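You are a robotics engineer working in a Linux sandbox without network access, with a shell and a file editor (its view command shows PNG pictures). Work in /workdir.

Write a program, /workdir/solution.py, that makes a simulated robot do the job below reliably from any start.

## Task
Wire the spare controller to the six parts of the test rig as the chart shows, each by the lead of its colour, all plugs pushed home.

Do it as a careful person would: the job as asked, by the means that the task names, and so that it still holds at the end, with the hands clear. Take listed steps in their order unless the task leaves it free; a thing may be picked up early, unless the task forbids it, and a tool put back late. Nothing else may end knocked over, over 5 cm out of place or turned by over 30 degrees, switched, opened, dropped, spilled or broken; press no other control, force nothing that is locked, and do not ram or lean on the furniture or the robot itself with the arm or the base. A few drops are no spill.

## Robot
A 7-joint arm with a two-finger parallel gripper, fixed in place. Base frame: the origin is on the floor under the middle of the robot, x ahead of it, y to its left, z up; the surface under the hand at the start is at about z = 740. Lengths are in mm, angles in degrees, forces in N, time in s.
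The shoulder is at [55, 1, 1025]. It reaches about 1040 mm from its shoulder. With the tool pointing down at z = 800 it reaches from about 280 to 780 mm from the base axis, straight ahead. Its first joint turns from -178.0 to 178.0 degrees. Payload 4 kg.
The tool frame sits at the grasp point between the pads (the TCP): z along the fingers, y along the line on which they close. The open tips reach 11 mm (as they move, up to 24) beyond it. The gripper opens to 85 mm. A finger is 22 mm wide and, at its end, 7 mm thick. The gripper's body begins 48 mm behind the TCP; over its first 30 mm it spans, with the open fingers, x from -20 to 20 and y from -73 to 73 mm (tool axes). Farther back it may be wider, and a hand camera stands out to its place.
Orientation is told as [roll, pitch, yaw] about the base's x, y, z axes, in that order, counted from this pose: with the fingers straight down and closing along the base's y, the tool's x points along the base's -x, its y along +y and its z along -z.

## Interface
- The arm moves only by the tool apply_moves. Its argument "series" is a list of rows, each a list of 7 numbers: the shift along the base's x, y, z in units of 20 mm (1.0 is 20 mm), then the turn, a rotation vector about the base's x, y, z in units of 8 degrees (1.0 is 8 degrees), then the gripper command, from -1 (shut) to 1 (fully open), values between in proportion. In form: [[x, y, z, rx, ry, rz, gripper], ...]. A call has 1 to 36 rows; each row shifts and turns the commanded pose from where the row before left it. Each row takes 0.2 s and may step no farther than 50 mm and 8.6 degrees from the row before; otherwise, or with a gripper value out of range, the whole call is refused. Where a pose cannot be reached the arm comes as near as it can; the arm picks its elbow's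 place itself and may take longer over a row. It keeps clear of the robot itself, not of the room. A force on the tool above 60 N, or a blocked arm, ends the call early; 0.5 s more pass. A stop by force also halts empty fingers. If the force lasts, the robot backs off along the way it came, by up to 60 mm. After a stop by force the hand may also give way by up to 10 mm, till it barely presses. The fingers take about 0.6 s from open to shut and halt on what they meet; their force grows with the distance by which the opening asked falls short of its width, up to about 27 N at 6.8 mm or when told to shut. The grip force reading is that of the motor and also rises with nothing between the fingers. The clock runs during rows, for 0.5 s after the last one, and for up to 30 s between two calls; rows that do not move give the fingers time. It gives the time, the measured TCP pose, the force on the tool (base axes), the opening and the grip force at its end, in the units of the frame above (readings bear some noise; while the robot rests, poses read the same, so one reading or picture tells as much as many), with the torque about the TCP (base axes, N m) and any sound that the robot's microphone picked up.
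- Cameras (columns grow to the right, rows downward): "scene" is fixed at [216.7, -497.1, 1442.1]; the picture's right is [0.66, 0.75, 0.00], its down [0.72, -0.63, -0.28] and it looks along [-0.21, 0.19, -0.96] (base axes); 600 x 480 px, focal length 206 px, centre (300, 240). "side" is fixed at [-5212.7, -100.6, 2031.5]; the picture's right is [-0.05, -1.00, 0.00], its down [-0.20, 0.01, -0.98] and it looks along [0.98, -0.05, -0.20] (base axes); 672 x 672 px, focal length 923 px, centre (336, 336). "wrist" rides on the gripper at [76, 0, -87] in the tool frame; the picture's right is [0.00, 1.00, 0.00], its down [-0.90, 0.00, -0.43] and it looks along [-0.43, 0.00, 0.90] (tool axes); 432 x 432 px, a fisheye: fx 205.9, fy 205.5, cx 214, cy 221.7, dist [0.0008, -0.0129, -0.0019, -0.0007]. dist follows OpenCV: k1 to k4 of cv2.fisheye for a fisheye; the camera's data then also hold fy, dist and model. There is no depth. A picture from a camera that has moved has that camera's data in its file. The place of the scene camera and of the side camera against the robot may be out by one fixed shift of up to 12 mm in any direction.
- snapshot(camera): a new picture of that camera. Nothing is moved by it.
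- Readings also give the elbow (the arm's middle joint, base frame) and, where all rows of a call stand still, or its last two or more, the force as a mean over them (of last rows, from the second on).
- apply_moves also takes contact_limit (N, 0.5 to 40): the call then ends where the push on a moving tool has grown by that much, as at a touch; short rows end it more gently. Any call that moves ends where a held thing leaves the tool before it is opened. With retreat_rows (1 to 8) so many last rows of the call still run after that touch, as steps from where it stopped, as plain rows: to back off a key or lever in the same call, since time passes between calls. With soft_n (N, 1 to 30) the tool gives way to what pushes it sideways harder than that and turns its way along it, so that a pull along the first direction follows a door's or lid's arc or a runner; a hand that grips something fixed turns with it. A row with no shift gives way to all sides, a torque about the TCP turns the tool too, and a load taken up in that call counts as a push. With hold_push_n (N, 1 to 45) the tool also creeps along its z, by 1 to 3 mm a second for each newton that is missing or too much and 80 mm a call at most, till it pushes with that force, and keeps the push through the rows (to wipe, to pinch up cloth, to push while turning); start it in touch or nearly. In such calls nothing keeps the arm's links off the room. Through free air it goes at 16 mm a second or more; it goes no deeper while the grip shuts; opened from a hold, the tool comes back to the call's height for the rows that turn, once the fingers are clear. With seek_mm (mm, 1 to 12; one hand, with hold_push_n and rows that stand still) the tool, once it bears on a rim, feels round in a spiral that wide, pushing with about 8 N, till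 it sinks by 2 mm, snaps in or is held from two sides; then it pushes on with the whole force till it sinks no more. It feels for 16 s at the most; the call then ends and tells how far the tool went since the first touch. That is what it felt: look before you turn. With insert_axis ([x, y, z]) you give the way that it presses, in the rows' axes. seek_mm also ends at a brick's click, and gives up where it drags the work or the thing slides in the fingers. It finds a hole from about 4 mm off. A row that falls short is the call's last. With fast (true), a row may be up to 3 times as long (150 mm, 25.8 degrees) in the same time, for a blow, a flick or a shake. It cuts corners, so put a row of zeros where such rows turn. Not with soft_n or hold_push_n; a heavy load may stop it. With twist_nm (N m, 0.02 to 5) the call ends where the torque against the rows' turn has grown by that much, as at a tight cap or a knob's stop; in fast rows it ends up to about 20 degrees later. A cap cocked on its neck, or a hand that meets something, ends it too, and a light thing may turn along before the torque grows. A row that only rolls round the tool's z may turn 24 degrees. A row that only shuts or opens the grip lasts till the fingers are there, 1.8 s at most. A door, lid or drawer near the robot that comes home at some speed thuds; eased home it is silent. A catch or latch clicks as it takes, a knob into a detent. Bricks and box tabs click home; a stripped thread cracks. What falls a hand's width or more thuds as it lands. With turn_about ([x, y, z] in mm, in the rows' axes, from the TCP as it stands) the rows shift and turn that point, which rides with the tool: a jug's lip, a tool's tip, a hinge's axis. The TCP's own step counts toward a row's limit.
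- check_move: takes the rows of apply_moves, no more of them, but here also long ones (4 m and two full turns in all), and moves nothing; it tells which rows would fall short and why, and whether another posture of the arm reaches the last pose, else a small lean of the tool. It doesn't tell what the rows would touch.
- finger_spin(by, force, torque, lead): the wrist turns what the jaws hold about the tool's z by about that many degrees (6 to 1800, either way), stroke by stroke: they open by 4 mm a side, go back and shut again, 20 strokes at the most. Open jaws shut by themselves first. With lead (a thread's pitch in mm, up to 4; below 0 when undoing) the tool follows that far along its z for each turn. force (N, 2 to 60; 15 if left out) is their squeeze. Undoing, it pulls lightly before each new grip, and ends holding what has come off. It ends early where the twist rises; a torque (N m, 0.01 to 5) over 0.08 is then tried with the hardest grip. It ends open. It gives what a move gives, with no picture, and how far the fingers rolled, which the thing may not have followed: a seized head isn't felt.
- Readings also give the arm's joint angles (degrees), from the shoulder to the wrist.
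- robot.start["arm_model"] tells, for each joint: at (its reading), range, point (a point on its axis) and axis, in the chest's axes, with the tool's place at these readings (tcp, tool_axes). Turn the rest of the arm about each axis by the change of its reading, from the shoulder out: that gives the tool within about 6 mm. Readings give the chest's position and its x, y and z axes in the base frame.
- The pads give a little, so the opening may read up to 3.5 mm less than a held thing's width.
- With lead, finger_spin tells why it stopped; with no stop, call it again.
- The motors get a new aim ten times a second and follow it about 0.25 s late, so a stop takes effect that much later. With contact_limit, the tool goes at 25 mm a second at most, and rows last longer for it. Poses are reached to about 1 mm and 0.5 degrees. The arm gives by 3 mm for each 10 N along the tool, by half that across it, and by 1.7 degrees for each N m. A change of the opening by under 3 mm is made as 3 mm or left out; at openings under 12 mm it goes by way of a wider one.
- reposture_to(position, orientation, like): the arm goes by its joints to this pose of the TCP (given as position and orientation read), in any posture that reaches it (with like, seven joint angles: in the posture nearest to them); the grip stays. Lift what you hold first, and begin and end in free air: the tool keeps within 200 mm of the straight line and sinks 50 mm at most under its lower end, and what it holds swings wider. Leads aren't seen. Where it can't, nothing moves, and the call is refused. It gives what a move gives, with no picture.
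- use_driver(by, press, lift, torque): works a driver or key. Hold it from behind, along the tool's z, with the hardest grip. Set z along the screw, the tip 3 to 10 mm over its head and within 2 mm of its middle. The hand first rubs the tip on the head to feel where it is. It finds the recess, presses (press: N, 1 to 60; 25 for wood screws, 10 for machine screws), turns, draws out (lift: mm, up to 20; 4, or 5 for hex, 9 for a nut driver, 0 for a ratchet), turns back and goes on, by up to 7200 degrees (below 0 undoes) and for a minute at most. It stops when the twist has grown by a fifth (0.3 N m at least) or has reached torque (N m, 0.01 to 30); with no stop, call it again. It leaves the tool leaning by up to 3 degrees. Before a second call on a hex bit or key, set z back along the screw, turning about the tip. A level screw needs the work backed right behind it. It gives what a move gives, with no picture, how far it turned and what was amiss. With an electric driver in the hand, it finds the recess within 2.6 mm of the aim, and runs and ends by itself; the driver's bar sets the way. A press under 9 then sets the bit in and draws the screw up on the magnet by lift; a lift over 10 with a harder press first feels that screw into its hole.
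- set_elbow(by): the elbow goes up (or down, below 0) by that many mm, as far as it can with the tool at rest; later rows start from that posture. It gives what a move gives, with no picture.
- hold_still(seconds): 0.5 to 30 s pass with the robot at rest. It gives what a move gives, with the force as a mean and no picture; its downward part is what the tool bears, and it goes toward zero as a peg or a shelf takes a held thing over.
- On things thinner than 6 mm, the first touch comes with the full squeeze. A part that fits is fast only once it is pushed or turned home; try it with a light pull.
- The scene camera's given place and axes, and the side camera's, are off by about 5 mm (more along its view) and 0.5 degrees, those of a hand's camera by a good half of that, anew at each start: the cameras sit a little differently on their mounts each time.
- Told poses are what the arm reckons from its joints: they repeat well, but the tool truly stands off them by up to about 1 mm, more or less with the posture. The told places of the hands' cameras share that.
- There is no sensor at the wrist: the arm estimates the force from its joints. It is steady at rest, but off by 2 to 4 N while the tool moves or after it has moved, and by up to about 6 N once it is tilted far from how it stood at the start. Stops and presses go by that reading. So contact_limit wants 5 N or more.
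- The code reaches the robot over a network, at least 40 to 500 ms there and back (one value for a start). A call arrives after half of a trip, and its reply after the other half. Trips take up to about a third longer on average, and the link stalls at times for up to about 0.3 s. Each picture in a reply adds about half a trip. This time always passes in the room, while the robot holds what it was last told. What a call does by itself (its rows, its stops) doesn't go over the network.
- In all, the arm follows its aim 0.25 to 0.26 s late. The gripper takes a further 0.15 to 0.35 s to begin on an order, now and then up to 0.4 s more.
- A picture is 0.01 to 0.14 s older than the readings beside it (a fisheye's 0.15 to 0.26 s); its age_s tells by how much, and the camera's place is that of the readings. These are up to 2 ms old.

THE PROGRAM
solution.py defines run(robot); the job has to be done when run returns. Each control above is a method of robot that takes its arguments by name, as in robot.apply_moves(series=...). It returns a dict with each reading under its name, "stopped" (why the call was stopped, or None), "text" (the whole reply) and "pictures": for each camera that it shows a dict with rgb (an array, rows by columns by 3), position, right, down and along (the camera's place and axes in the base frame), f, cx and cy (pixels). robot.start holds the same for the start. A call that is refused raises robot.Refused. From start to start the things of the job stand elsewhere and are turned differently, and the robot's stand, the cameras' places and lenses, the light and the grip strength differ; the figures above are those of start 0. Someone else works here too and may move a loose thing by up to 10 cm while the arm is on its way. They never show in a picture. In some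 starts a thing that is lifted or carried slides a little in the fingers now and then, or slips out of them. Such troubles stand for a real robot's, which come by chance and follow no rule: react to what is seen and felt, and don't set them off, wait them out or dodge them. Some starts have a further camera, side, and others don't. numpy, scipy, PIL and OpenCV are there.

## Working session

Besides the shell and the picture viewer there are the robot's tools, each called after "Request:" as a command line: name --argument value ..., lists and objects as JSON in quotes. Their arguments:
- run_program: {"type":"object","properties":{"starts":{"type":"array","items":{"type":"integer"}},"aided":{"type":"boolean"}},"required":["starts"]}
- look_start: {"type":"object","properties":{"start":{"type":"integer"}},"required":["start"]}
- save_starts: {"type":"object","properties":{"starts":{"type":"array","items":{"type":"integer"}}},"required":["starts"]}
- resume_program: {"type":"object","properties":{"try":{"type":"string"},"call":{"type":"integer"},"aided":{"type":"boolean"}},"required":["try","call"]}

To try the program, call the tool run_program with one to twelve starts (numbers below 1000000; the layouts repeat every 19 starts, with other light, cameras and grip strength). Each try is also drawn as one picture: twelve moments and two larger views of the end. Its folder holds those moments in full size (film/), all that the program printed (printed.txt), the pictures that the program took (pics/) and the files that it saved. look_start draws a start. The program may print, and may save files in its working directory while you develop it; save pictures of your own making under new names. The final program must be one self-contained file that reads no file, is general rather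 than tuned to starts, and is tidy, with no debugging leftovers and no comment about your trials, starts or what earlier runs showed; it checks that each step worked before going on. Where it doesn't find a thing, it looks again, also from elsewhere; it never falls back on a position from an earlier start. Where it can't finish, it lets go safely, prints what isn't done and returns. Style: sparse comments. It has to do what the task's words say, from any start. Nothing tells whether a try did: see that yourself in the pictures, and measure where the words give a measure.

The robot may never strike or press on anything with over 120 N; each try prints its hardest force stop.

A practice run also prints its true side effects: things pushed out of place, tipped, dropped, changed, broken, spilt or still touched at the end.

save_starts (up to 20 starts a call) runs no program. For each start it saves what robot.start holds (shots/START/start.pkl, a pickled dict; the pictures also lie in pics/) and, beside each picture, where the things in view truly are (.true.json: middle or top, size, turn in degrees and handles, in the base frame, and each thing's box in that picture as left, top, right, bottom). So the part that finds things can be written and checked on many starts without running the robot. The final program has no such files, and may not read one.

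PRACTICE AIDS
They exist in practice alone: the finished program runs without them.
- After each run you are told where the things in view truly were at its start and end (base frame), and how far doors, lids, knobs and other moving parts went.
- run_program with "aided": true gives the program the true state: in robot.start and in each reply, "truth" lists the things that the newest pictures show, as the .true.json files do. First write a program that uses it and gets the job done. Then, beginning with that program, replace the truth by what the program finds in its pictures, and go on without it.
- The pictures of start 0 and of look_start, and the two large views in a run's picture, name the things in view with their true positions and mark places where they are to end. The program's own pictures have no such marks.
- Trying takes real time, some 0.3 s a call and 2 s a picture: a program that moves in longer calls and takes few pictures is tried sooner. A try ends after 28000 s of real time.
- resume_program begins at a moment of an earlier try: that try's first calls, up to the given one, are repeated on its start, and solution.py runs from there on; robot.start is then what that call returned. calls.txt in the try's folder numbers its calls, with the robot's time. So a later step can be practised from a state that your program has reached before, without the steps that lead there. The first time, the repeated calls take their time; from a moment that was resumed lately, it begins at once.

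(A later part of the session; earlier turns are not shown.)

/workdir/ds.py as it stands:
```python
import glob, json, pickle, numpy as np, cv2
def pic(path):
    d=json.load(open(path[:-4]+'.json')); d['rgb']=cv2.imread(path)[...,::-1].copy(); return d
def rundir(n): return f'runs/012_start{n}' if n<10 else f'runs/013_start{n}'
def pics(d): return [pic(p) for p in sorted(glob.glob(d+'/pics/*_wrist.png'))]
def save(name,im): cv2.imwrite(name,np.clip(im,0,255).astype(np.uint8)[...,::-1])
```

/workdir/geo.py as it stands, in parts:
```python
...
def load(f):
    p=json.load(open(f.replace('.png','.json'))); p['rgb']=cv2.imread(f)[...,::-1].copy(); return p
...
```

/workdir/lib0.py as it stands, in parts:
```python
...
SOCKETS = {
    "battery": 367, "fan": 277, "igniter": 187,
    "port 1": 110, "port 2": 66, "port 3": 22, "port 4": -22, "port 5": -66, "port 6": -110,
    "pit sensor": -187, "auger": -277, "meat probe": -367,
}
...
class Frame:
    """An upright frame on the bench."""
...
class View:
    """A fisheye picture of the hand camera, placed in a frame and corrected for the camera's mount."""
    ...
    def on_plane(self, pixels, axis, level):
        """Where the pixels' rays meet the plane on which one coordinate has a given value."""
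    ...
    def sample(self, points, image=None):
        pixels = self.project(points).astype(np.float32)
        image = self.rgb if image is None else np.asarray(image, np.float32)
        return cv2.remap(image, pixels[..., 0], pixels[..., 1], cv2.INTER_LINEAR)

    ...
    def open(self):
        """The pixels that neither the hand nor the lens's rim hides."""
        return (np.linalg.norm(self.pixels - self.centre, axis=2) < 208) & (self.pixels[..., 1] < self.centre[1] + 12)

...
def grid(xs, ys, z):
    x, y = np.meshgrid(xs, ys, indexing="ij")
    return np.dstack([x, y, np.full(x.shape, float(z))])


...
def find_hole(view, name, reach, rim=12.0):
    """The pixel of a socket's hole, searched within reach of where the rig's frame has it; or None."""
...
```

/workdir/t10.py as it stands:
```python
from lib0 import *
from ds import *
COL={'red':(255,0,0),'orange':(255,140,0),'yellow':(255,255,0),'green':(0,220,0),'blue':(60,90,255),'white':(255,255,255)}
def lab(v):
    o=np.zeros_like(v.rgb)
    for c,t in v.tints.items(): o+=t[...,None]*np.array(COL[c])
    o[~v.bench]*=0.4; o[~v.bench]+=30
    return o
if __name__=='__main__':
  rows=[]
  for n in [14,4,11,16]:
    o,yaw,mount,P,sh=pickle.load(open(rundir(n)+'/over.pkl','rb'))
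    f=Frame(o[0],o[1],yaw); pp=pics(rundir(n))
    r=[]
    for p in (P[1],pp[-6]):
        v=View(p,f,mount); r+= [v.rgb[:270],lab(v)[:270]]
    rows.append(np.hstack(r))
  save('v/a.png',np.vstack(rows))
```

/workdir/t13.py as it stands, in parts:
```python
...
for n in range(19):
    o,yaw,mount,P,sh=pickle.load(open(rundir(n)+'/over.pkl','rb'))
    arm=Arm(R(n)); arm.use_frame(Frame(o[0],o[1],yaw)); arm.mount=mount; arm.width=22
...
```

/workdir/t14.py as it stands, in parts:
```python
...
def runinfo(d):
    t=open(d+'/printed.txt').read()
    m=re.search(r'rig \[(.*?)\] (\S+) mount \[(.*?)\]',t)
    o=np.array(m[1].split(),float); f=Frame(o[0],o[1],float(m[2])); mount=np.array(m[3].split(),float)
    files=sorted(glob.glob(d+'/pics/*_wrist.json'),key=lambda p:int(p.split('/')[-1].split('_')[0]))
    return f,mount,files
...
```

View /workdir/v/a.png

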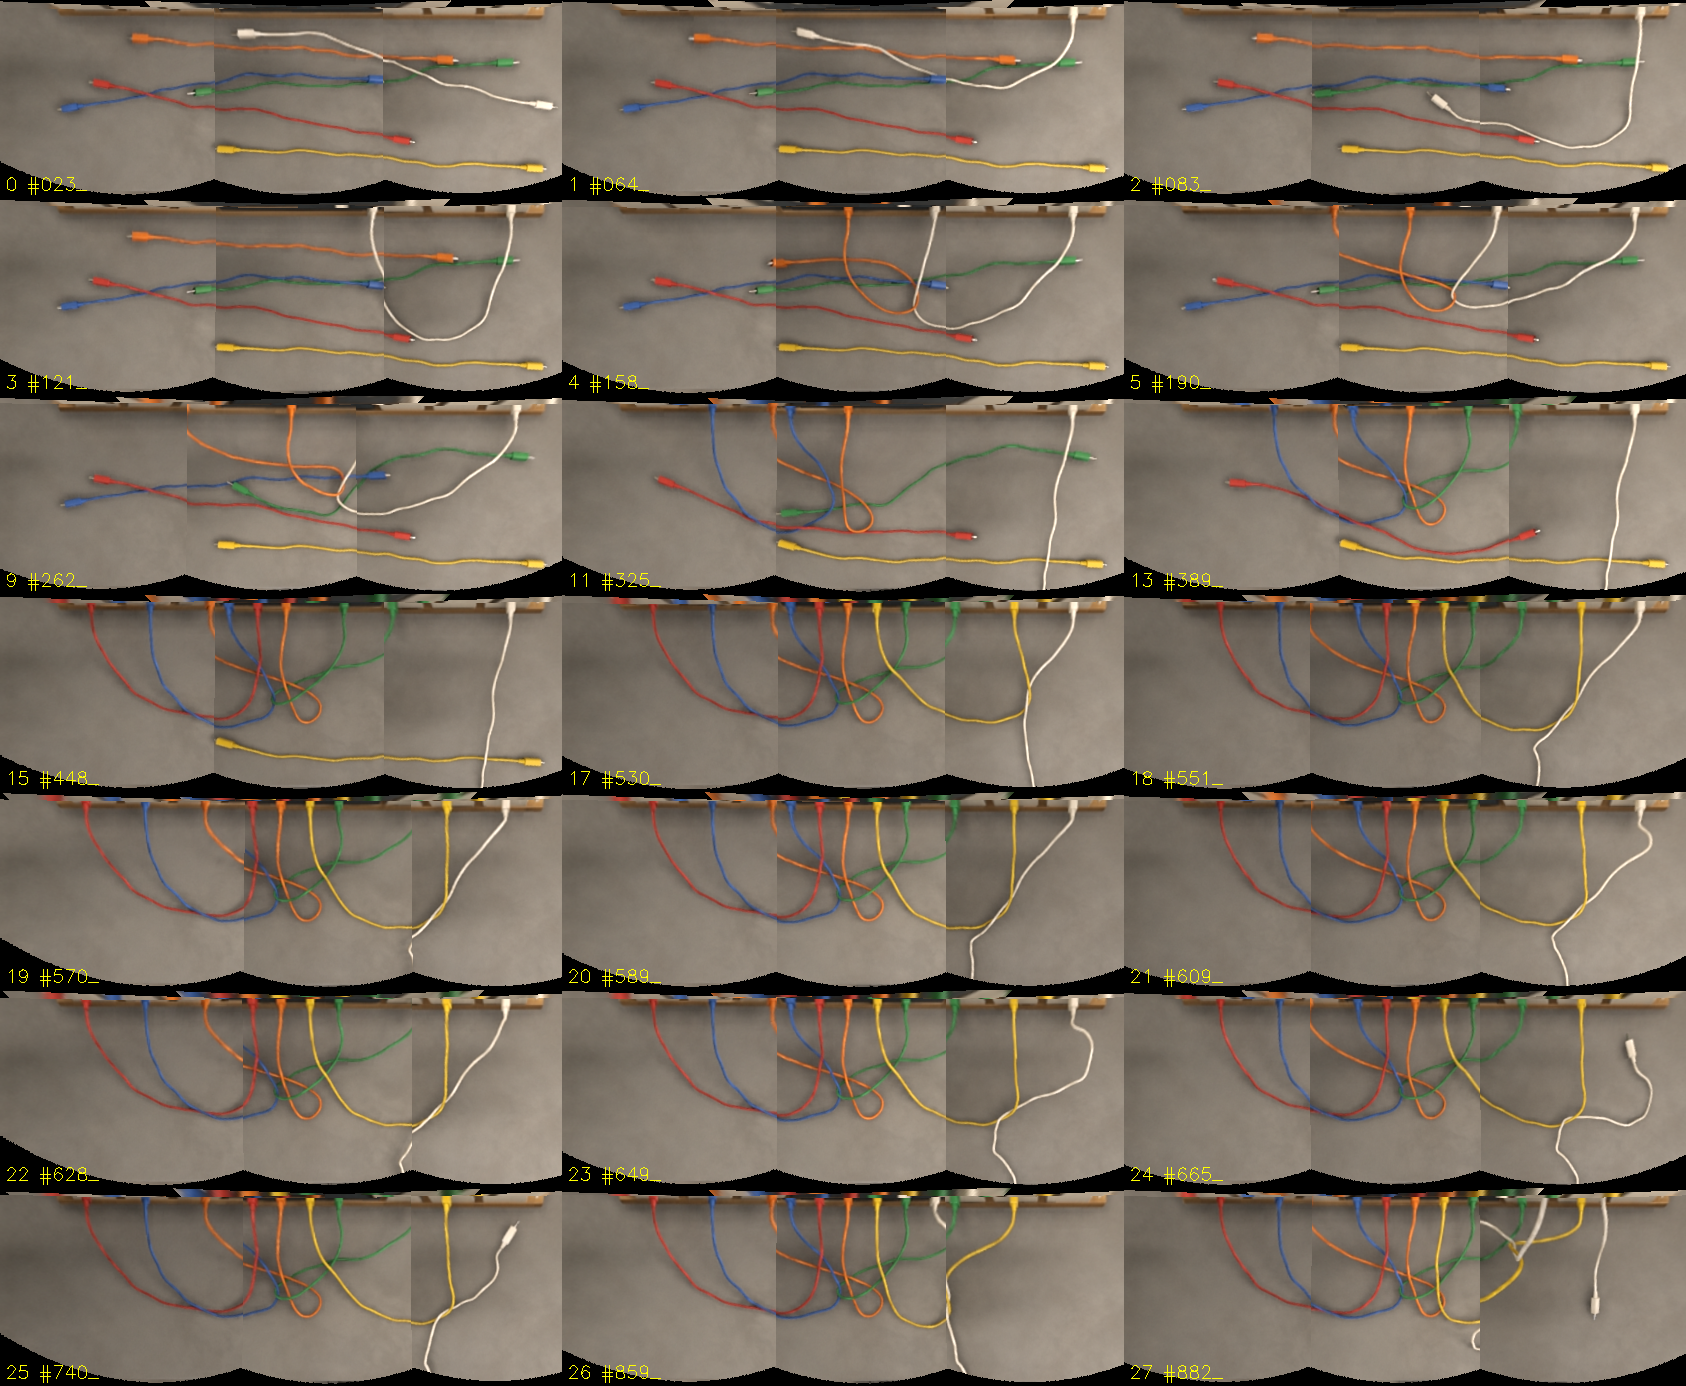

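```bash
cd /workdir; cat > pv.py <<'E'
"""pv.py rundir first last [cols] : wrist pictures -> v/a.png"""
import sys
from ds import *
d=sys.argv[1]; a,b=int(sys.argv[2]),int(sys.argv[3]); c=int(sys.argv[4]) if len(sys.argv)>4 else 4
F=[p for p in sorted(glob.glob(d+'/pics/*_wrist.png'),key=lambda p:int(p.split('/')[-1].split('_')[0])) if a<=int(p.split('/')[-1].split('_')[0])<=b]
ims=[]
for p in F:
    im=np.ascontiguousarray(np.clip(pic(p)['rgb'][:330]*1.25,0,255).astype(np.uint8)); cv2.putText(im,p.split('/')[-1].split('_')[0],(3,18),0,0.6,(255,255,0),1); ims.append(im)
while len(ims)%c: ims.append(ims[0]*0)
save('v/a.png',np.vstack([np.hstack(ims[i:i+c]) for i in range(0,len(ims),c)]))
E
python3 pv.py runs/015_start21 264 302; sed -n '266,296p' runs/015_start21/calls.txt | tr '\n' ';'; python3 sm.py runs/015_start21 380 440
```

```text
266 445.2 s snapshot;267 447.7 s apply_moves;268 448.7 s apply_moves;269 450.2 s apply_moves;270 451.8 s apply_moves;271 452.4 s snapshot;272 453.6 s apply_moves;273 457.7 s apply_moves;274 458.3 s snapshot;275 459.6 s apply_moves;276 460.2 s snapshot;277 461.2 s apply_moves;278 461.8 s snapshot;279 466.2 s apply_moves;280 467.9 s apply_moves;281 468.9 s apply_moves;282 470.6 s apply_moves;283 471.2 s snapshot;284 473.7 s apply_moves;285 474.3 s snapshot;286 477.5 s apply_moves;287 478.1 s snapshot;288 481.6 s apply_moves;289 483.2 s set_elbow;290 486.1 s apply_moves;291 486.7 s snapshot;292 488.8 s apply_moves;293 489.4 s snapshot;294 490.8 s apply_moves;295 491.4 s snapshot;296 493.1 s apply_moves;rig [579.3 192.1 740. ] 0.53 mount [-0.63 -1.29  6.12 -0.02  0.01 -0.1 ] 26 4 shoulder [-521. -187.  285.]
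#9 383.3 blue port 1 [blue [-113 -138.6 6 ] -86.2 0.0] True | close [-111.8 -139.3 7.1] -87.2 0.5] 0.01 | way False 344 | way True 56 | pinch 12.1 | detour | hole port 1 0.0 [-0 -0.3 1.6] | push 0 0 0.37 [snap]
#10 431.9 blue fan [blue [-164.9 412.7 6 ] 101.8 0.0] True | close [-164.1 412.7 7.4] 101.8 0.0] 0.01 | way False 0 | pinch 13.3 | hole fan 0.0 [-0 -0.4 2.8] | push 0 0 2.78 [snap]
```

View /workdir/v/a.png

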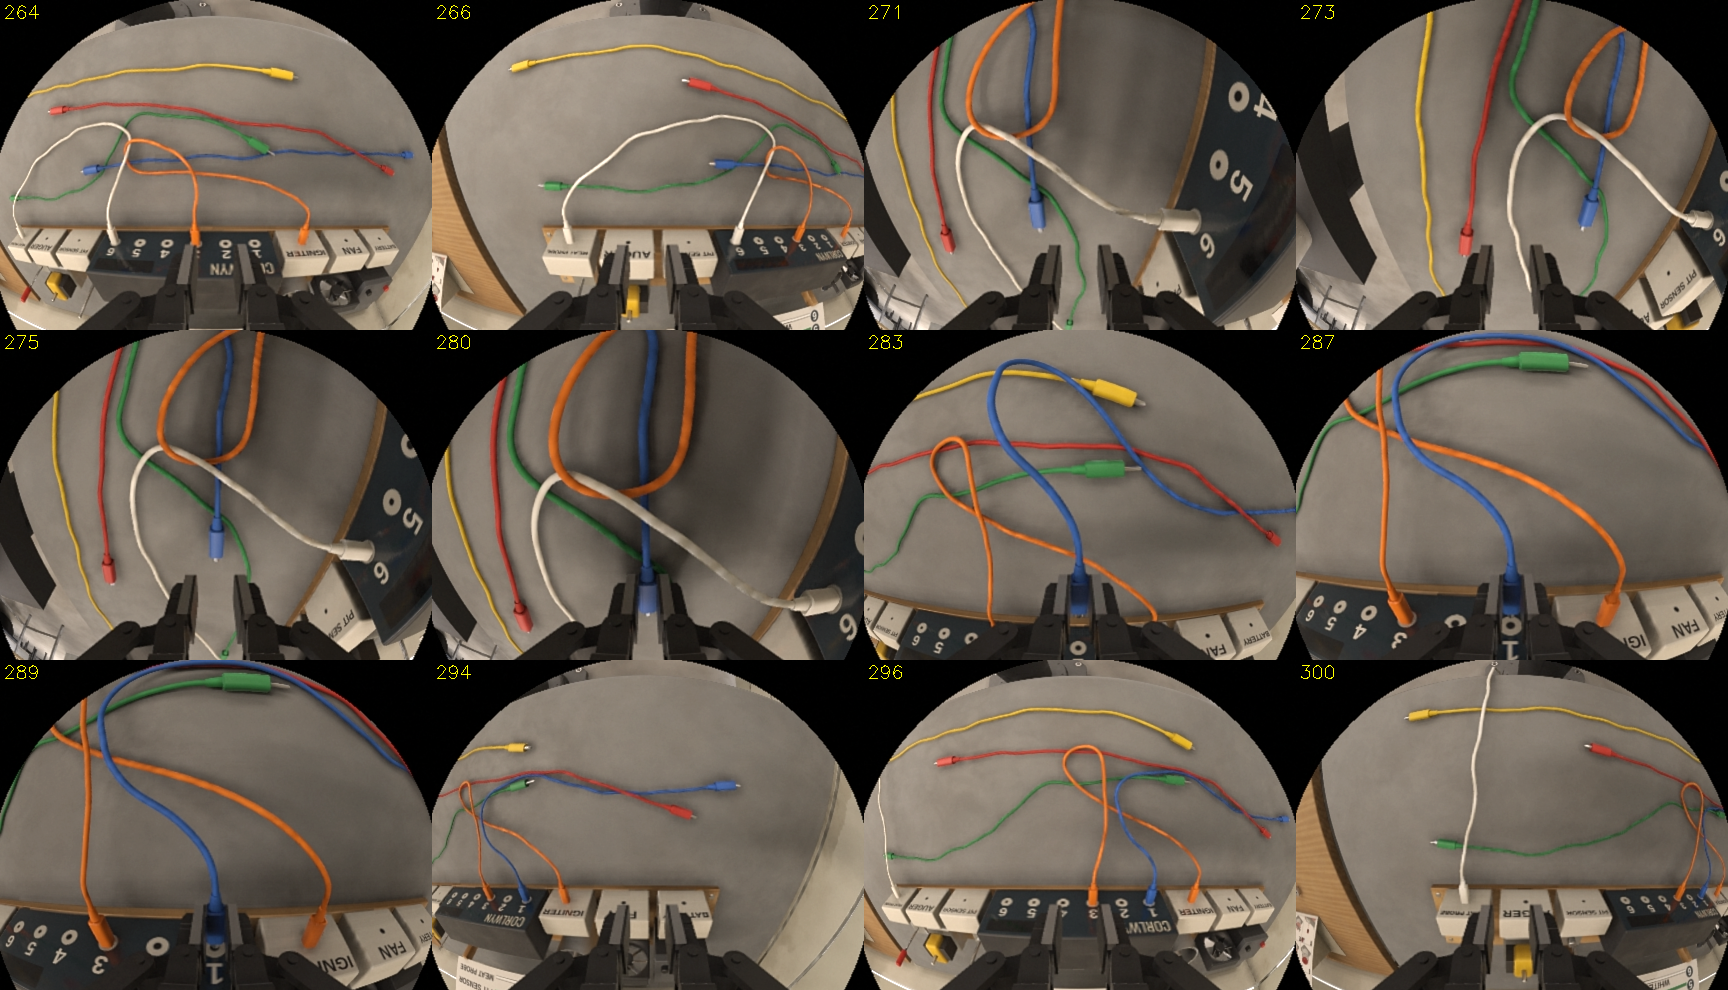

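```bash
cd /workdir; python3 sm.py runs/015_start26 0 1200 | cut -c1-150; python3 sv.py runs/015_start26 "[0,1,2,3,4,5,6,7,8,9,10,11,12,13,14,15,16,17,18,19,20,21,22,23]" 1.8
```

```text
rig [679.7 190.6 740. ] 0.03 mount [ 1.81 -1.14 -0.36  0.    0.49  0.11] 39 4 shoulder [-620. -190.  285.]
#0 51.1 orange port 3 [orange [ -52 -154.7 6 ] -92.3 0.0] False | drag 355 at(-52 -154.7 6 -92.3 12 ) roll-14.0 to(-117.1 -30.8 29.3) yaw 87.7>113.6 |
#1 87.0 orange port 3 [orange [-141.1 -87.2 6 ] -106.0 0.0] True | close [-141.7 -87.2 6.5] -106.6 1.5] 0.01 | way False 8 | pinch 12.1 | hole port 3 
#2 143.9 orange igniter [orange [-27.7 449.1 6 ] 101.0 0.0] False | drag 195 at(-134.4 100.5 2 86.2 4 ) roll-0.0 to(-103.3 -56.4 29.3) yaw 86.2>91.3 |
#3 182.3 orange igniter [orange [-57.3 228.6 6 ] 54.4 0.0] True | close [-58.6 228.3 7.3] 54.6 -0.7] 0.02 | way False 448 | way True 32 | pinch 12.1 |
#4 231.0 green port 5 [green [-86 273.6 6 ] 96.0 0.0] True | close [-86.2 273.8 6.6] 96.5 2.0] 0.0 | way False 0 | pinch 12.1 | detour | hole port 5 0
#5 285.3 green pit sensor [green [ -36.1 -326.3 6 ] -55.0 0.0] False | drag 24 at(-36.1 -326.3 6 -55 12 ) roll-26.0 to(-112.6 -262 29.3) yaw -235.0>-2
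#6 328.4 green pit sensor [green [-111.3 -268.9 6 ] -30.0 0.0] True | close [-111.2 -268.8 6.8] -29.9 0.9] 0.0 | way False 0 | pinch 12.8 | hole pit s
#7 377.3 blue port 1 [blue [-161.1 -172.2 6 ] -79.1 0.0] True | close [-161.3 -172.2 6.7] -79.7 1.2] 0.0 | way False 616 | way True 472 | TROUBLE ther
#8 404.6 blue fan [blue [-194.4 378.4 6 ] 93.6 0.0] True | close [-194.9 378.1 6.6] 93.6 1.4] 0.0 | way False 0 | pinch 12.1 | hole fan 0.0 [-0 0.5 0.
#9 455.2 blue port 1 [blue [-160.9 -186.6 6 ] -80.9 0.0] True | close [-161.2 -187.2 6.3] -81.8 1.0] 0.0 | way False 1808 | way True 1368 | TROUBLE th
#10 487.2 blue port 1 [blue [-161 -187.3 6 ] -81.1 0.0] False | drag 74 at(-168.6 -147.2 2 -77.7 4 ) roll-0.0 to(-150.3 -90 29.3) yaw -77.7>-94.7 | pi
#11 517.5 blue port 1 [blue [-150.3 -134.8 6 ] -84.4 0.0] True | close [-150.5 -134.4 6.4] -84.7 1.5] 0.0 | way False 0 | pinch 12.1 | detour | hole p
#12 568.1 white port 6 [white [-217.8 191.6 6 ] 97.1 0.0] True | close [-218 191.7 6.6] 96.7 3.4] 0.07 | way False 0 | pinch 12.1 | detour | hole port
#13 625.2 white meat probe None False hidden [white] | drag 52 at(-161.2 -477.2 2 -102 4 ) roll-0.0 to(-119.7 -281.5 29.3) yaw -102.0>-102.0 | pinch 2
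#14 656.7 white meat probe [white [ -98 -318.2 6 ] -37.3 0.0] True | close [ -98.1 -318.1 6.4] -37.5 3.5] 0.08 | way False 0 | pinch 12.1 | hole meat 
#15 712.9 yellow port 4 [yellow [-242.7 245.8 6 ] 91.5 0.0] True | close [-243.2 246.5 6.2] 90.7 1.3] 0.0 | way False 0 | pinch 12.1 | hole port 4 0.0
#16 769.4 yellow auger [yellow [-222.7 -384 6 ] -72.3 0.0] True | close [-222.9 -383.9 6.1] -71.9 1.3] 0.0 | way False 0 | pinch 12.1 | hole auger 0.0
#17 820.3 red port 2 [red [-282.9 -261.5 6 ] -85.5 0.0] True | close [-283.1 -261.2 6.7] -84.7 0.9] 0.0 | way False 0 | pinch 12.1 | hole port 2 0.0 [
#18 876.0 red battery [red [-264.8 374.1 6 ] 61.6 0.0] True | close [-265 373.9 6.3] 60.8 1.1] 0.0 | way False 0 | pinch 12.1 | hole battery 18.0 [-0 
  checks fan:0.4
#18 927.9 check igniter | pinch 0.0 | TROUBLE the fingers shut to 0.0 mm None []
#19 947.7 orange igniter None False hidden [orange] | drag 41 at(-40.6 168 2 -6.6 4 ) roll-0.0 to(-159.3 150.4 29.3) yaw -6.6>5.7 | TROUBLE the cord i
#20 967.5 orange igniter None False hidden [orange] | drag 104 at(-162.1 44.1 2 116.4 4 ) roll-0.0 to(-150.3 -14.7 29.3) yaw 116.4>112.5 | pinch 3.6
#21 1004.4 orange igniter None False hidden [orange] | drag 108 at(-73.4 173.5 2 1.4 4 ) roll-0.0 to(-228.9 211.2 29.3) yaw 1.4>-11.6 | pinch 3.6
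#22 1030.6 orange igniter [orange [-80.7 346.1 6 ] 12.9 0.0] True | close [-80.8 346.7 7.7] 13.1 -10.1] 0.02 | way False 856 | way True None | TROUBLE
#23 1055.6 orange igniter [orange [-80.7 346.6 6 ] 14.0 0.0] False | drag 89 at(-159 267.1 2 90.4 4 ) roll-0.0 to(-121.9 132.1 29.3) yaw 90.4>99.9 | p
#24 1086.3 orange igniter [orange [-94.8 260 6 ] 46.7 0.0] True | close [-95.3 260.4 6.8] 45.5 -2.7] 0.02 | way False 144 | pinch 14.0 | hole igniter 
  checks port1:2.7 port2:2.2 port3:3.8 port2:1.8 port1:0.9 ignit:1.0
```

View /workdir/v/a.png

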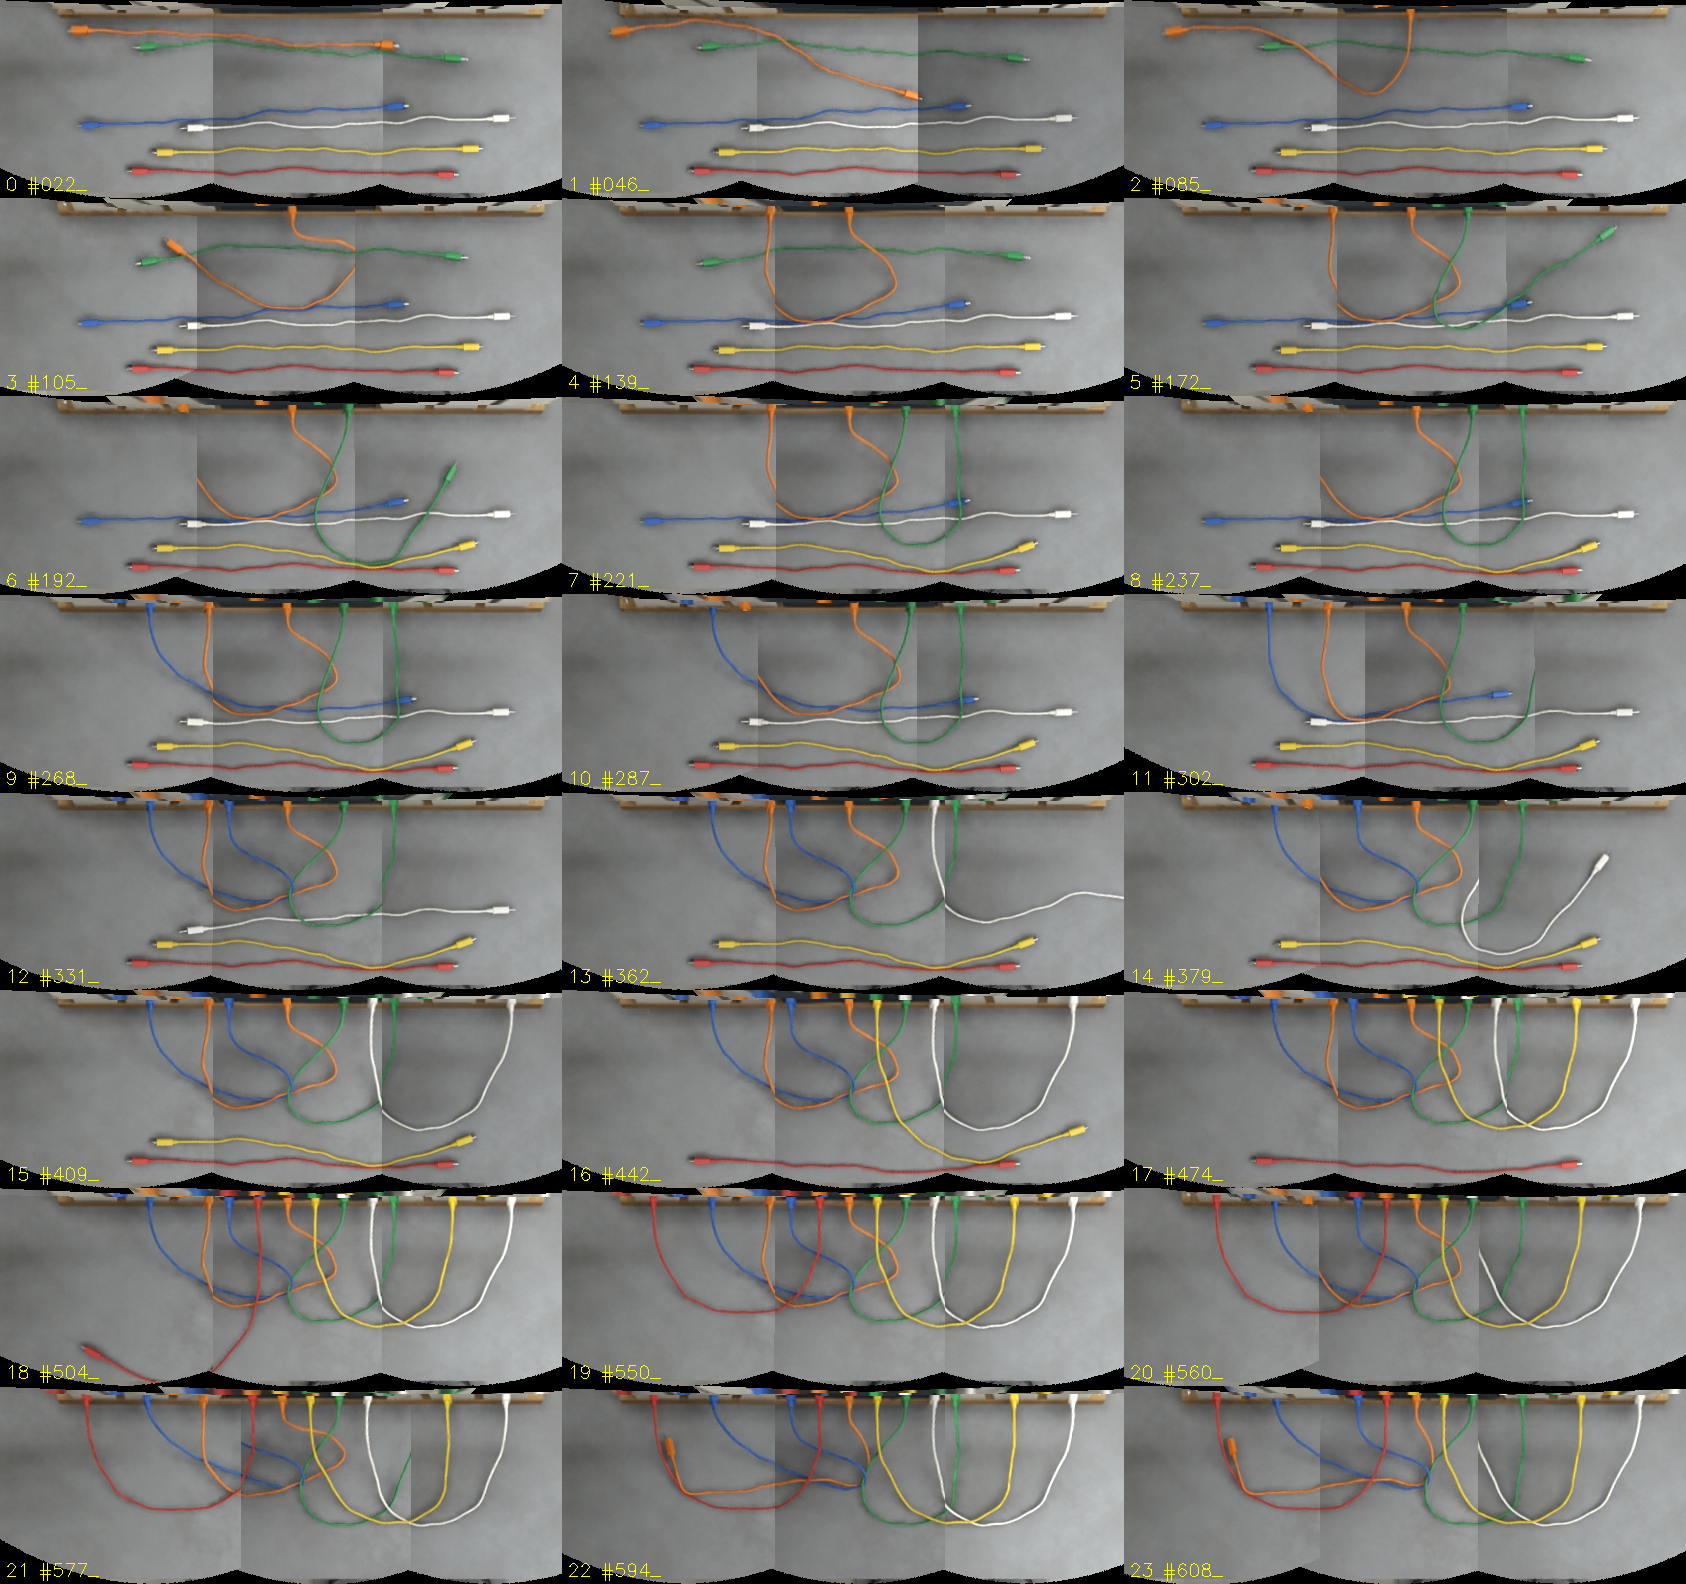

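```bash
cd /workdir; grep -A28 "T 145.4" runs/015_start23/printed.txt | cut -c1-150; grep -A28 "T 1044.1" runs/015_start21/printed.txt | cut -c1-150;  grep -A14 "T 770.2" runs/015_start24/printed.txt | cut -c1-150; cat > ih.py <<'E'
"""ih.py run:t0:t1 ... : in-hand crops between two times"""
import sys
from ds import *
rows=[]
for a in sys.argv[1:]:
    d,t0,t1=a.split(':'); t0=float(t0); t1=float(t1)
    T=[float(l.split()[1]) for l in open(d+'/calls.txt') if 'snapshot' in l]
    F=sorted(glob.glob(d+'/pics/*_wrist.png'),key=lambda p:int(p.split('/')[-1].split('_')[0]))
    F=F[len(F)-len(T):]
    r=[]
    for t,p in zip(T,F):
        if t0<=t<=t1:
            im=np.ascontiguousarray(np.clip(cv2.resize(pic(p)['rgb'][165:305,174:254]*1.3,None,fx=2.4,fy=2.4,interpolation=cv2.INTER_CUBIC),0,255).astype(np.uint8))
            cv2.putText(im,str(int(t)),(3,18),0,0.6,(255,255,0),1); r.append(im)
    r=r[:9]
    while len(r)<9: r.append(r[0]*0)
    rows.append(np.hstack(r))
save('v/a.png',np.vstack(rows))
E
python3 ih.py runs/015_start23:160:240 runs/015_start21:1062:1150 runs/015_start24:785:830 runs/015_start23:705:745
```

```text
T 145.4 green pit sensor ['green', '[-105.6 -419.4    6. ]', -96.1, 0.0] True hidden []
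   close ['green', '[-105.7 -420.2    5.6]', -96.3, 1.0] 0.02
   way False 0
   pinch 12.0 28.1 [ 0.3 -0.   0.6] [ 1.8 -3.5 -1.9]
   nose [-13.3  -0.2  26.7] ['[-104.6 -413.3   28.4]', -96.5, 14.9, -0.1]
   hole pit sensor 0.0 [-0.   0.3 -0.3]
   push 0 0 -7.92 [-0.6  0.1 -3.1] []
   no 2.7 [-2.9 -2.7  0. ] []
   push 0 3 2.6 [-23.1  -2.2  -4.7] []
   no 1.83 [-0.9 -0.8 -1.9] []
   push 0 -3 2.86 [-2.9  0.1  1.7] []
   no 2.74 [-2.9 -1.5 -0.1] []
   push 2.7 1.5 2.83 [ 0.  -0.7 -1.8] []
   no 2.58 [-1.2 -2.5 -4. ] []
   push -2.7 1.5 2.97 [-0.5 -1.8 -1. ] []
   no 2.52 [-2.4 -1.2 -0.5] []
   push 2.7 -1.5 2.64 [-2.6 -0.  -2.7] []
   no 2.6 [-3.9 -0.4 -0.5] []
   push -2.7 -1.5 2.66 [ 0.1  0.  -0.2] []
   no 2.52 [-2.4 -0.8 -1.6] []
   push 0 6 2.99 [-2.2 -0.   1. ] []
   no 2.48 [-1.2 -0.4 -2.1] []
   push 0 -6 2.76 [-3.  -1.7 -0.7] []
   no 2.64 [-0.4 -0.8 -1.7] []
   carry failed the plug would not go in None 12.0 ['[ -38.7 -187.3   60.9]', -0.4, 12.8, 0.2]
TROUBLE the plug would not go in None []
   
T 279.2 green pit sensor ['green', '[-103.2 -412.1    6. ]', -90.3, 0.0] True hidden []
   close ['green', '[-103.3 -412.2    6.2]', -90.9, 1.2] 0.03
T 1044.1 white port 6 ['white', '[ -75.8 -369.7    6. ]', 14.9, 0.0] True hidden []
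   close ['white', '[ -77.  -369.1    7. ]', 15.8, 5.0] 0.07
   way False 0
   pinch 13.6 29.4 [-0.3  0.7  0.2] [2.  1.3 2.6]
   nose [-14.4  -1.7  26.6] ['[ -84.1 -369.3   28. ]', 15.9, 14.8, -0.0]
   hole port 6 0.0 [-0.   0.   0.3]
   push 0 0 -11.57 [-0.9 -0.7 -0.4] []
   no -11.57 [-0.9 -0.7 -0.4] []
   push 0 3 -8.57 [0.  2.  0.8] []
   no 3.19 [-1.4  1.4  0. ] []
   push 0 -3 3.44 [-4.3 -0.6 -0.1] []
   no 3.29 [-1.  -0.7 -1.4] []
   push 2.7 1.5 3.32 [-4.   0.5 -0.3] []
   no 3.17 [-2.5  0.8  0.9] []
   push -2.7 1.5 3.15 [-0.5  0.7 -0.9] []
   no 3.43 [-2.   2.2  1.5] []
   push 2.7 -1.5 3.66 [-0.4  1.   0.8] []
   no 3.3 [-0.1  2.3 -0.3] []
   push -2.7 -1.5 3.18 [ 0.8 -0.1  0.2] []
   no 3.3 [-0.6  0.  -0.9] []
   push 0 6 3.55 [ 0.6  1.6 -0.2] []
   no 3.2 [-2.8  3.1 -0.3] []
   push 0 -6 3.66 [ 0.   2.2 -0.9] []
   no 3.25 [-2.3  0.2  0.9] []
   carry failed the plug would not go in None 12.1 ['[ -40.  -110.3   61.8]', -0.3, 12.6, -0.2]
TROUBLE the plug would not go in None []
   
T 1179.9 white port 6 ['white', '[ -56.1 -376.3    6. ]', -31.8, 0.0] True hidden []
   close ['white', '[ -57.4 -375.9   10.2]', -35.1, 15.3] 0.13
T 770.2 white port 6 ['white', '[-152.3  -34.8    6. ]', 90.8, 0.0] True hidden []
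   close ['white', '[-152.5  -34.9    5.8]', 89.6, 3.7] 0.13
   way False 8
   pinch 12.2 24.8 [-0.6  0.5 -0. ] [-0.7 -1.2  1.1]
   nose [-14.1  -1.4  26.2] ['[-153.9  -42.3   27.7]', 89.8, 15.0, -0.0]
   hole port 6 0.0 [-0.   0.4  0.2]
   push 0 0 -4.55 [-0.4 -0.6 -2.9] []
   
T 830.9 yellow port 4 ['yellow', '[-238.5  181.8    6. ]', 101.0, 0.0] True hidden []
   close ['yellow', '[-238.8  182.1    6.5]', 100.0, 2.0] 0.02
   way False 584
   way True 216
TROUBLE there is no room for the fingers None ['snap']
   
T 862.7 yellow auger ['yellow', '[-139.1 -351.7    6. ]', -63.5, 0.0] True hidden []
```

View /workdir/v/a.png

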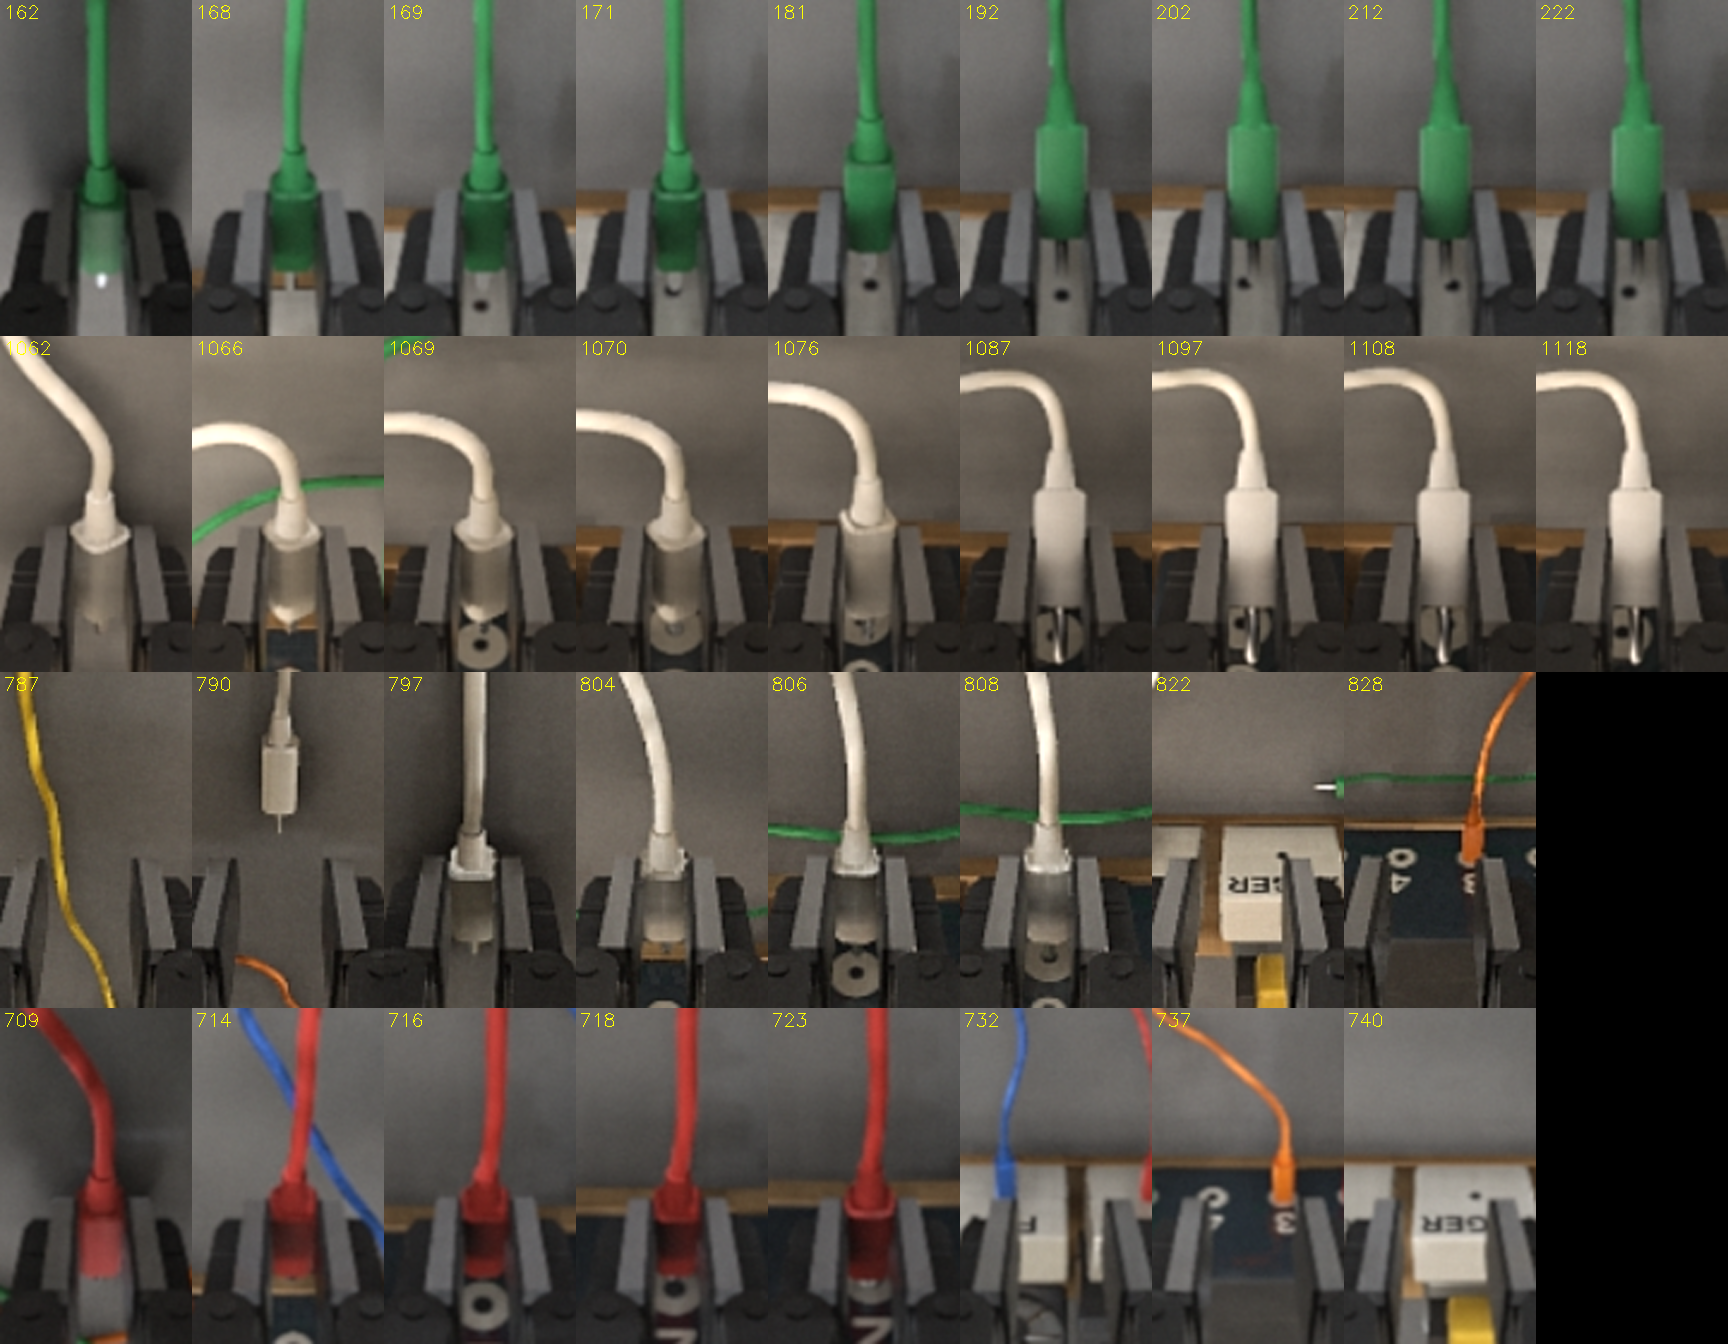

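```bash
cd /workdir; cat > t17.py <<'E'
from lib0 import *
from ds import *
ims=[]
for n in range(19):
    o,yaw,mount,P,sh=pickle.load(open(rundir(n)+'/over.pkl','rb'))
    f=Frame(o[0],o[1],yaw); sc=4.
    pts=grid(np.arange(60,-400,-sc),np.arange(900,-800,-sc),0)
    best=np.zeros(pts.shape[:2]); out=np.zeros(pts.shape)
    for p in P:
        v=View(p,f,mount); w=(v.sample(pts,v.open)>0.9)/np.linalg.norm(pts-v.at,axis=2)
        m=w>best; out[m]=v.sample(pts)[m]*1.25; best[m]=w[m]
    out=np.ascontiguousarray(out)
    for y in (-600,-500,600,700): c=int((900-y)/sc); out[:12,c]=(255,0,255)
    cv2.putText(out,str(n),(5,105),0,0.5,(255,255,0),1); ims.append(out)
ims.append(ims[0]*0)
save('v/a.png',np.vstack([np.hstack(ims[i:i+4]) for i in range(0,20,4)]))
E
python3 t17.py; cat > t18.py <<'E'
import sys,lib0
from t14 import *
np.set_printoptions(precision=2,suppress=True,linewidth=200)
for d in sorted(glob.glob('runs/015_start*')):
    f,mount,files=runinfo(d)
    P=[pic(p[:-5]+'.png') for p in files[1:5]]
    print(d,f.origin[:2],f.yaw,mount)
    for reach in (7,16):
      for p in P:
        v=View(p,f,mount); h={n:find_hole(v,n,reach) for n in SOCKETS}
        e=[(v.on_plane(px,0,0.)-[0,SOCKETS[n],45])[1:] for n,px in h.items() if px is not None]
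        print('  ',reach,v.at.round(),len(e),np.median(e,axis=0) if e else '',end=';')
      print()
E
python3 t18.py
```

```text
runs/015_start19 [ 289.9 -478.6] -90.1 [ 0.65  1.59  3.83 -0.15 -0.15 -0.22]
   7 [-254.  -30.  271.] 12 [-0.39  0.1 ];   7 [-193.    0.  150.] 9 [0.38 0.25];   7 [-141.  171.  206.] 7 [ 0.1  -0.16];   7 [-141. -173.  205.] 8 [-0.16 -0.  ];
   16 [-254.  -30.  271.] 12 [-0.39  0.1 ];   16 [-193.    0.  150.] 9 [0.38 0.25];   16 [-141.  171.  206.] 7 [ 0.1  -0.16];   16 [-141. -173.  205.] 8 [-0.16 -0.  ];
runs/015_start20 [636.2 245. ] 0.03 [-0.33  2.55 -1.89 -0.09  0.15  0.04]
   7 [-371.  -27.  275.] 12 [-0.1  -0.04];   7 [-190.    0.  155.] 10 [-0.   -0.11];   7 [-136.  174.  211.] 0 ;   7 [-136. -172.  211.] 0 ;
   16 [-371.  -27.  275.] 12 [-0.1  -0.04];   16 [-190.    0.  155.] 10 [-0.   -0.11];   16 [-136.  174.  211.] 7 [-11.93  -3.63];   16 [-136. -172.  211.] 4 [ 10.84 -14.83];
runs/015_start21 [579.3 192.1] 0.53 [-0.63 -1.29  6.12 -0.02  0.01 -0.1 ]
   7 [-289.    6.  268.] 12 [-0.14 -0.5 ];   7 [-191.    1.  147.] 10 [0.25 0.61];   7 [-140.  174.  202.] 8 [1.95 2.54];   7 [-139. -171.  203.] 8 [-0.24  0.42];
   16 [-289.    6.  268.] 12 [-0.14 -0.5 ];   16 [-191.    1.  147.] 10 [0.25 0.61];   16 [-140.  174.  202.] 8 [1.95 2.54];   16 [-139. -171.  203.] 8 [-0.24  0.42];
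runs/015_start22 [ 388.2 -479.6] -90.24 [ 5.59  0.64 -0.57 -0.19 -0.14  0.01]
   7 [-255. -128.  273.] 12 [-0.2  -0.61];   7 [-192.   -0.  153.] 10 [0.33 0.23];   7 [-132.  170.  209.] 6 [-0.1  0.5];   7 [-141. -179.  209.] 7 [-0.09 -0.2 ];
   16 [-255. -128.  273.] 12 [-0.2  -0.61];   16 [-192.   -0.  153.] 10 [0.33 0.23];   16 [-132.  170.  209.] 6 [-0.1  0.5];   16 [-141. -179.  209.] 7 [-0.09 -0.2 ];
runs/015_start23 [580.9 188.9] -0.0 [-1.01 -1.65  4.1   0.1   0.23 -0.12]
   7 [-346.   53.  269.] 12 [-0.4   0.21];   7 [-191.   -3.  149.] 11 [0.22 0.27];   7 [-139.  171.  204.] 7 [ 0.08 -0.21];   7 [-139. -176.  205.] 7 [-0.21  0.03];
   16 [-346.   53.  269.] 12 [-0.41  0.21];   16 [-191.   -3.  149.] 11 [0.22 0.27];   16 [-139.  171.  204.] 7 [ 0.08 -0.21];   16 [-139. -176.  205.] 7 [-0.21  0.03];
runs/015_start24 [528.6 240.3] -0.2 [ 3.56 -0.26  2.75 -0.28 -0.18 -0.34]
   7 [-269.  -14.  270.] 12 [-0.43 -0.42];   7 [-193.   -1.  149.] 10 [0.36 0.11];   7 [-135.  171.  206.] 7 [0.   0.37];   7 [-143. -177.  205.] 8 [-0.05  0.07];
   16 [-269.  -14.  270.] 12 [-0.43 -0.42];   16 [-193.   -1.  149.] 10 [0.36 0.11];   16 [-135.  171.  206.] 8 [0.02 0.36];   16 [-143. -177.  205.] 8 [-0.05  0.08];
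runs/015_start25 [528.6 240.5] -0.26 [ 3.8  -1.39 -2.04 -0.35 -0.03  0.07]
   7 [-253.  -35.  272.] 12 [-0.17 -0.47];   7 [-193.    1.  153.] 11 [0.16 0.25];   7 [-132.  176.  209.] 7 [-0.11  0.34];   7 [-139. -179.  209.] 8 [-0.19 -0.09];
   16 [-253.  -35.  272.] 12 [-0.17 -0.47];   16 [-193.    1.  153.] 11 [0.16 0.25];   16 [-132.  176.  209.] 7 [-0.11  0.34];   16 [-139. -179.  209.] 8 [-0.19 -0.09];
runs/015_start26 [679.7 190.6] 0.03 [ 1.81 -1.14 -0.36  0.    0.49  0.11]
   7 [-404.   17.  271.] 12 [-0.25 -0.33];   7 [-191.   -1.  152.] 11 [0.11 0.26];   7 [-134.  175.  208.] 8 [0.06 0.44];   7 [-139. -179.  207.] 8 [-0.1  -0.15];
   16 [-404.   17.  271.] 12 [-0.25 -0.32];   16 [-191.   -1.  152.] 11 [0.11 0.26];   16 [-134.  175.  208.] 8 [0.06 0.44];   16 [-139. -179.  207.] 8 [-0.1  -0.15];
```

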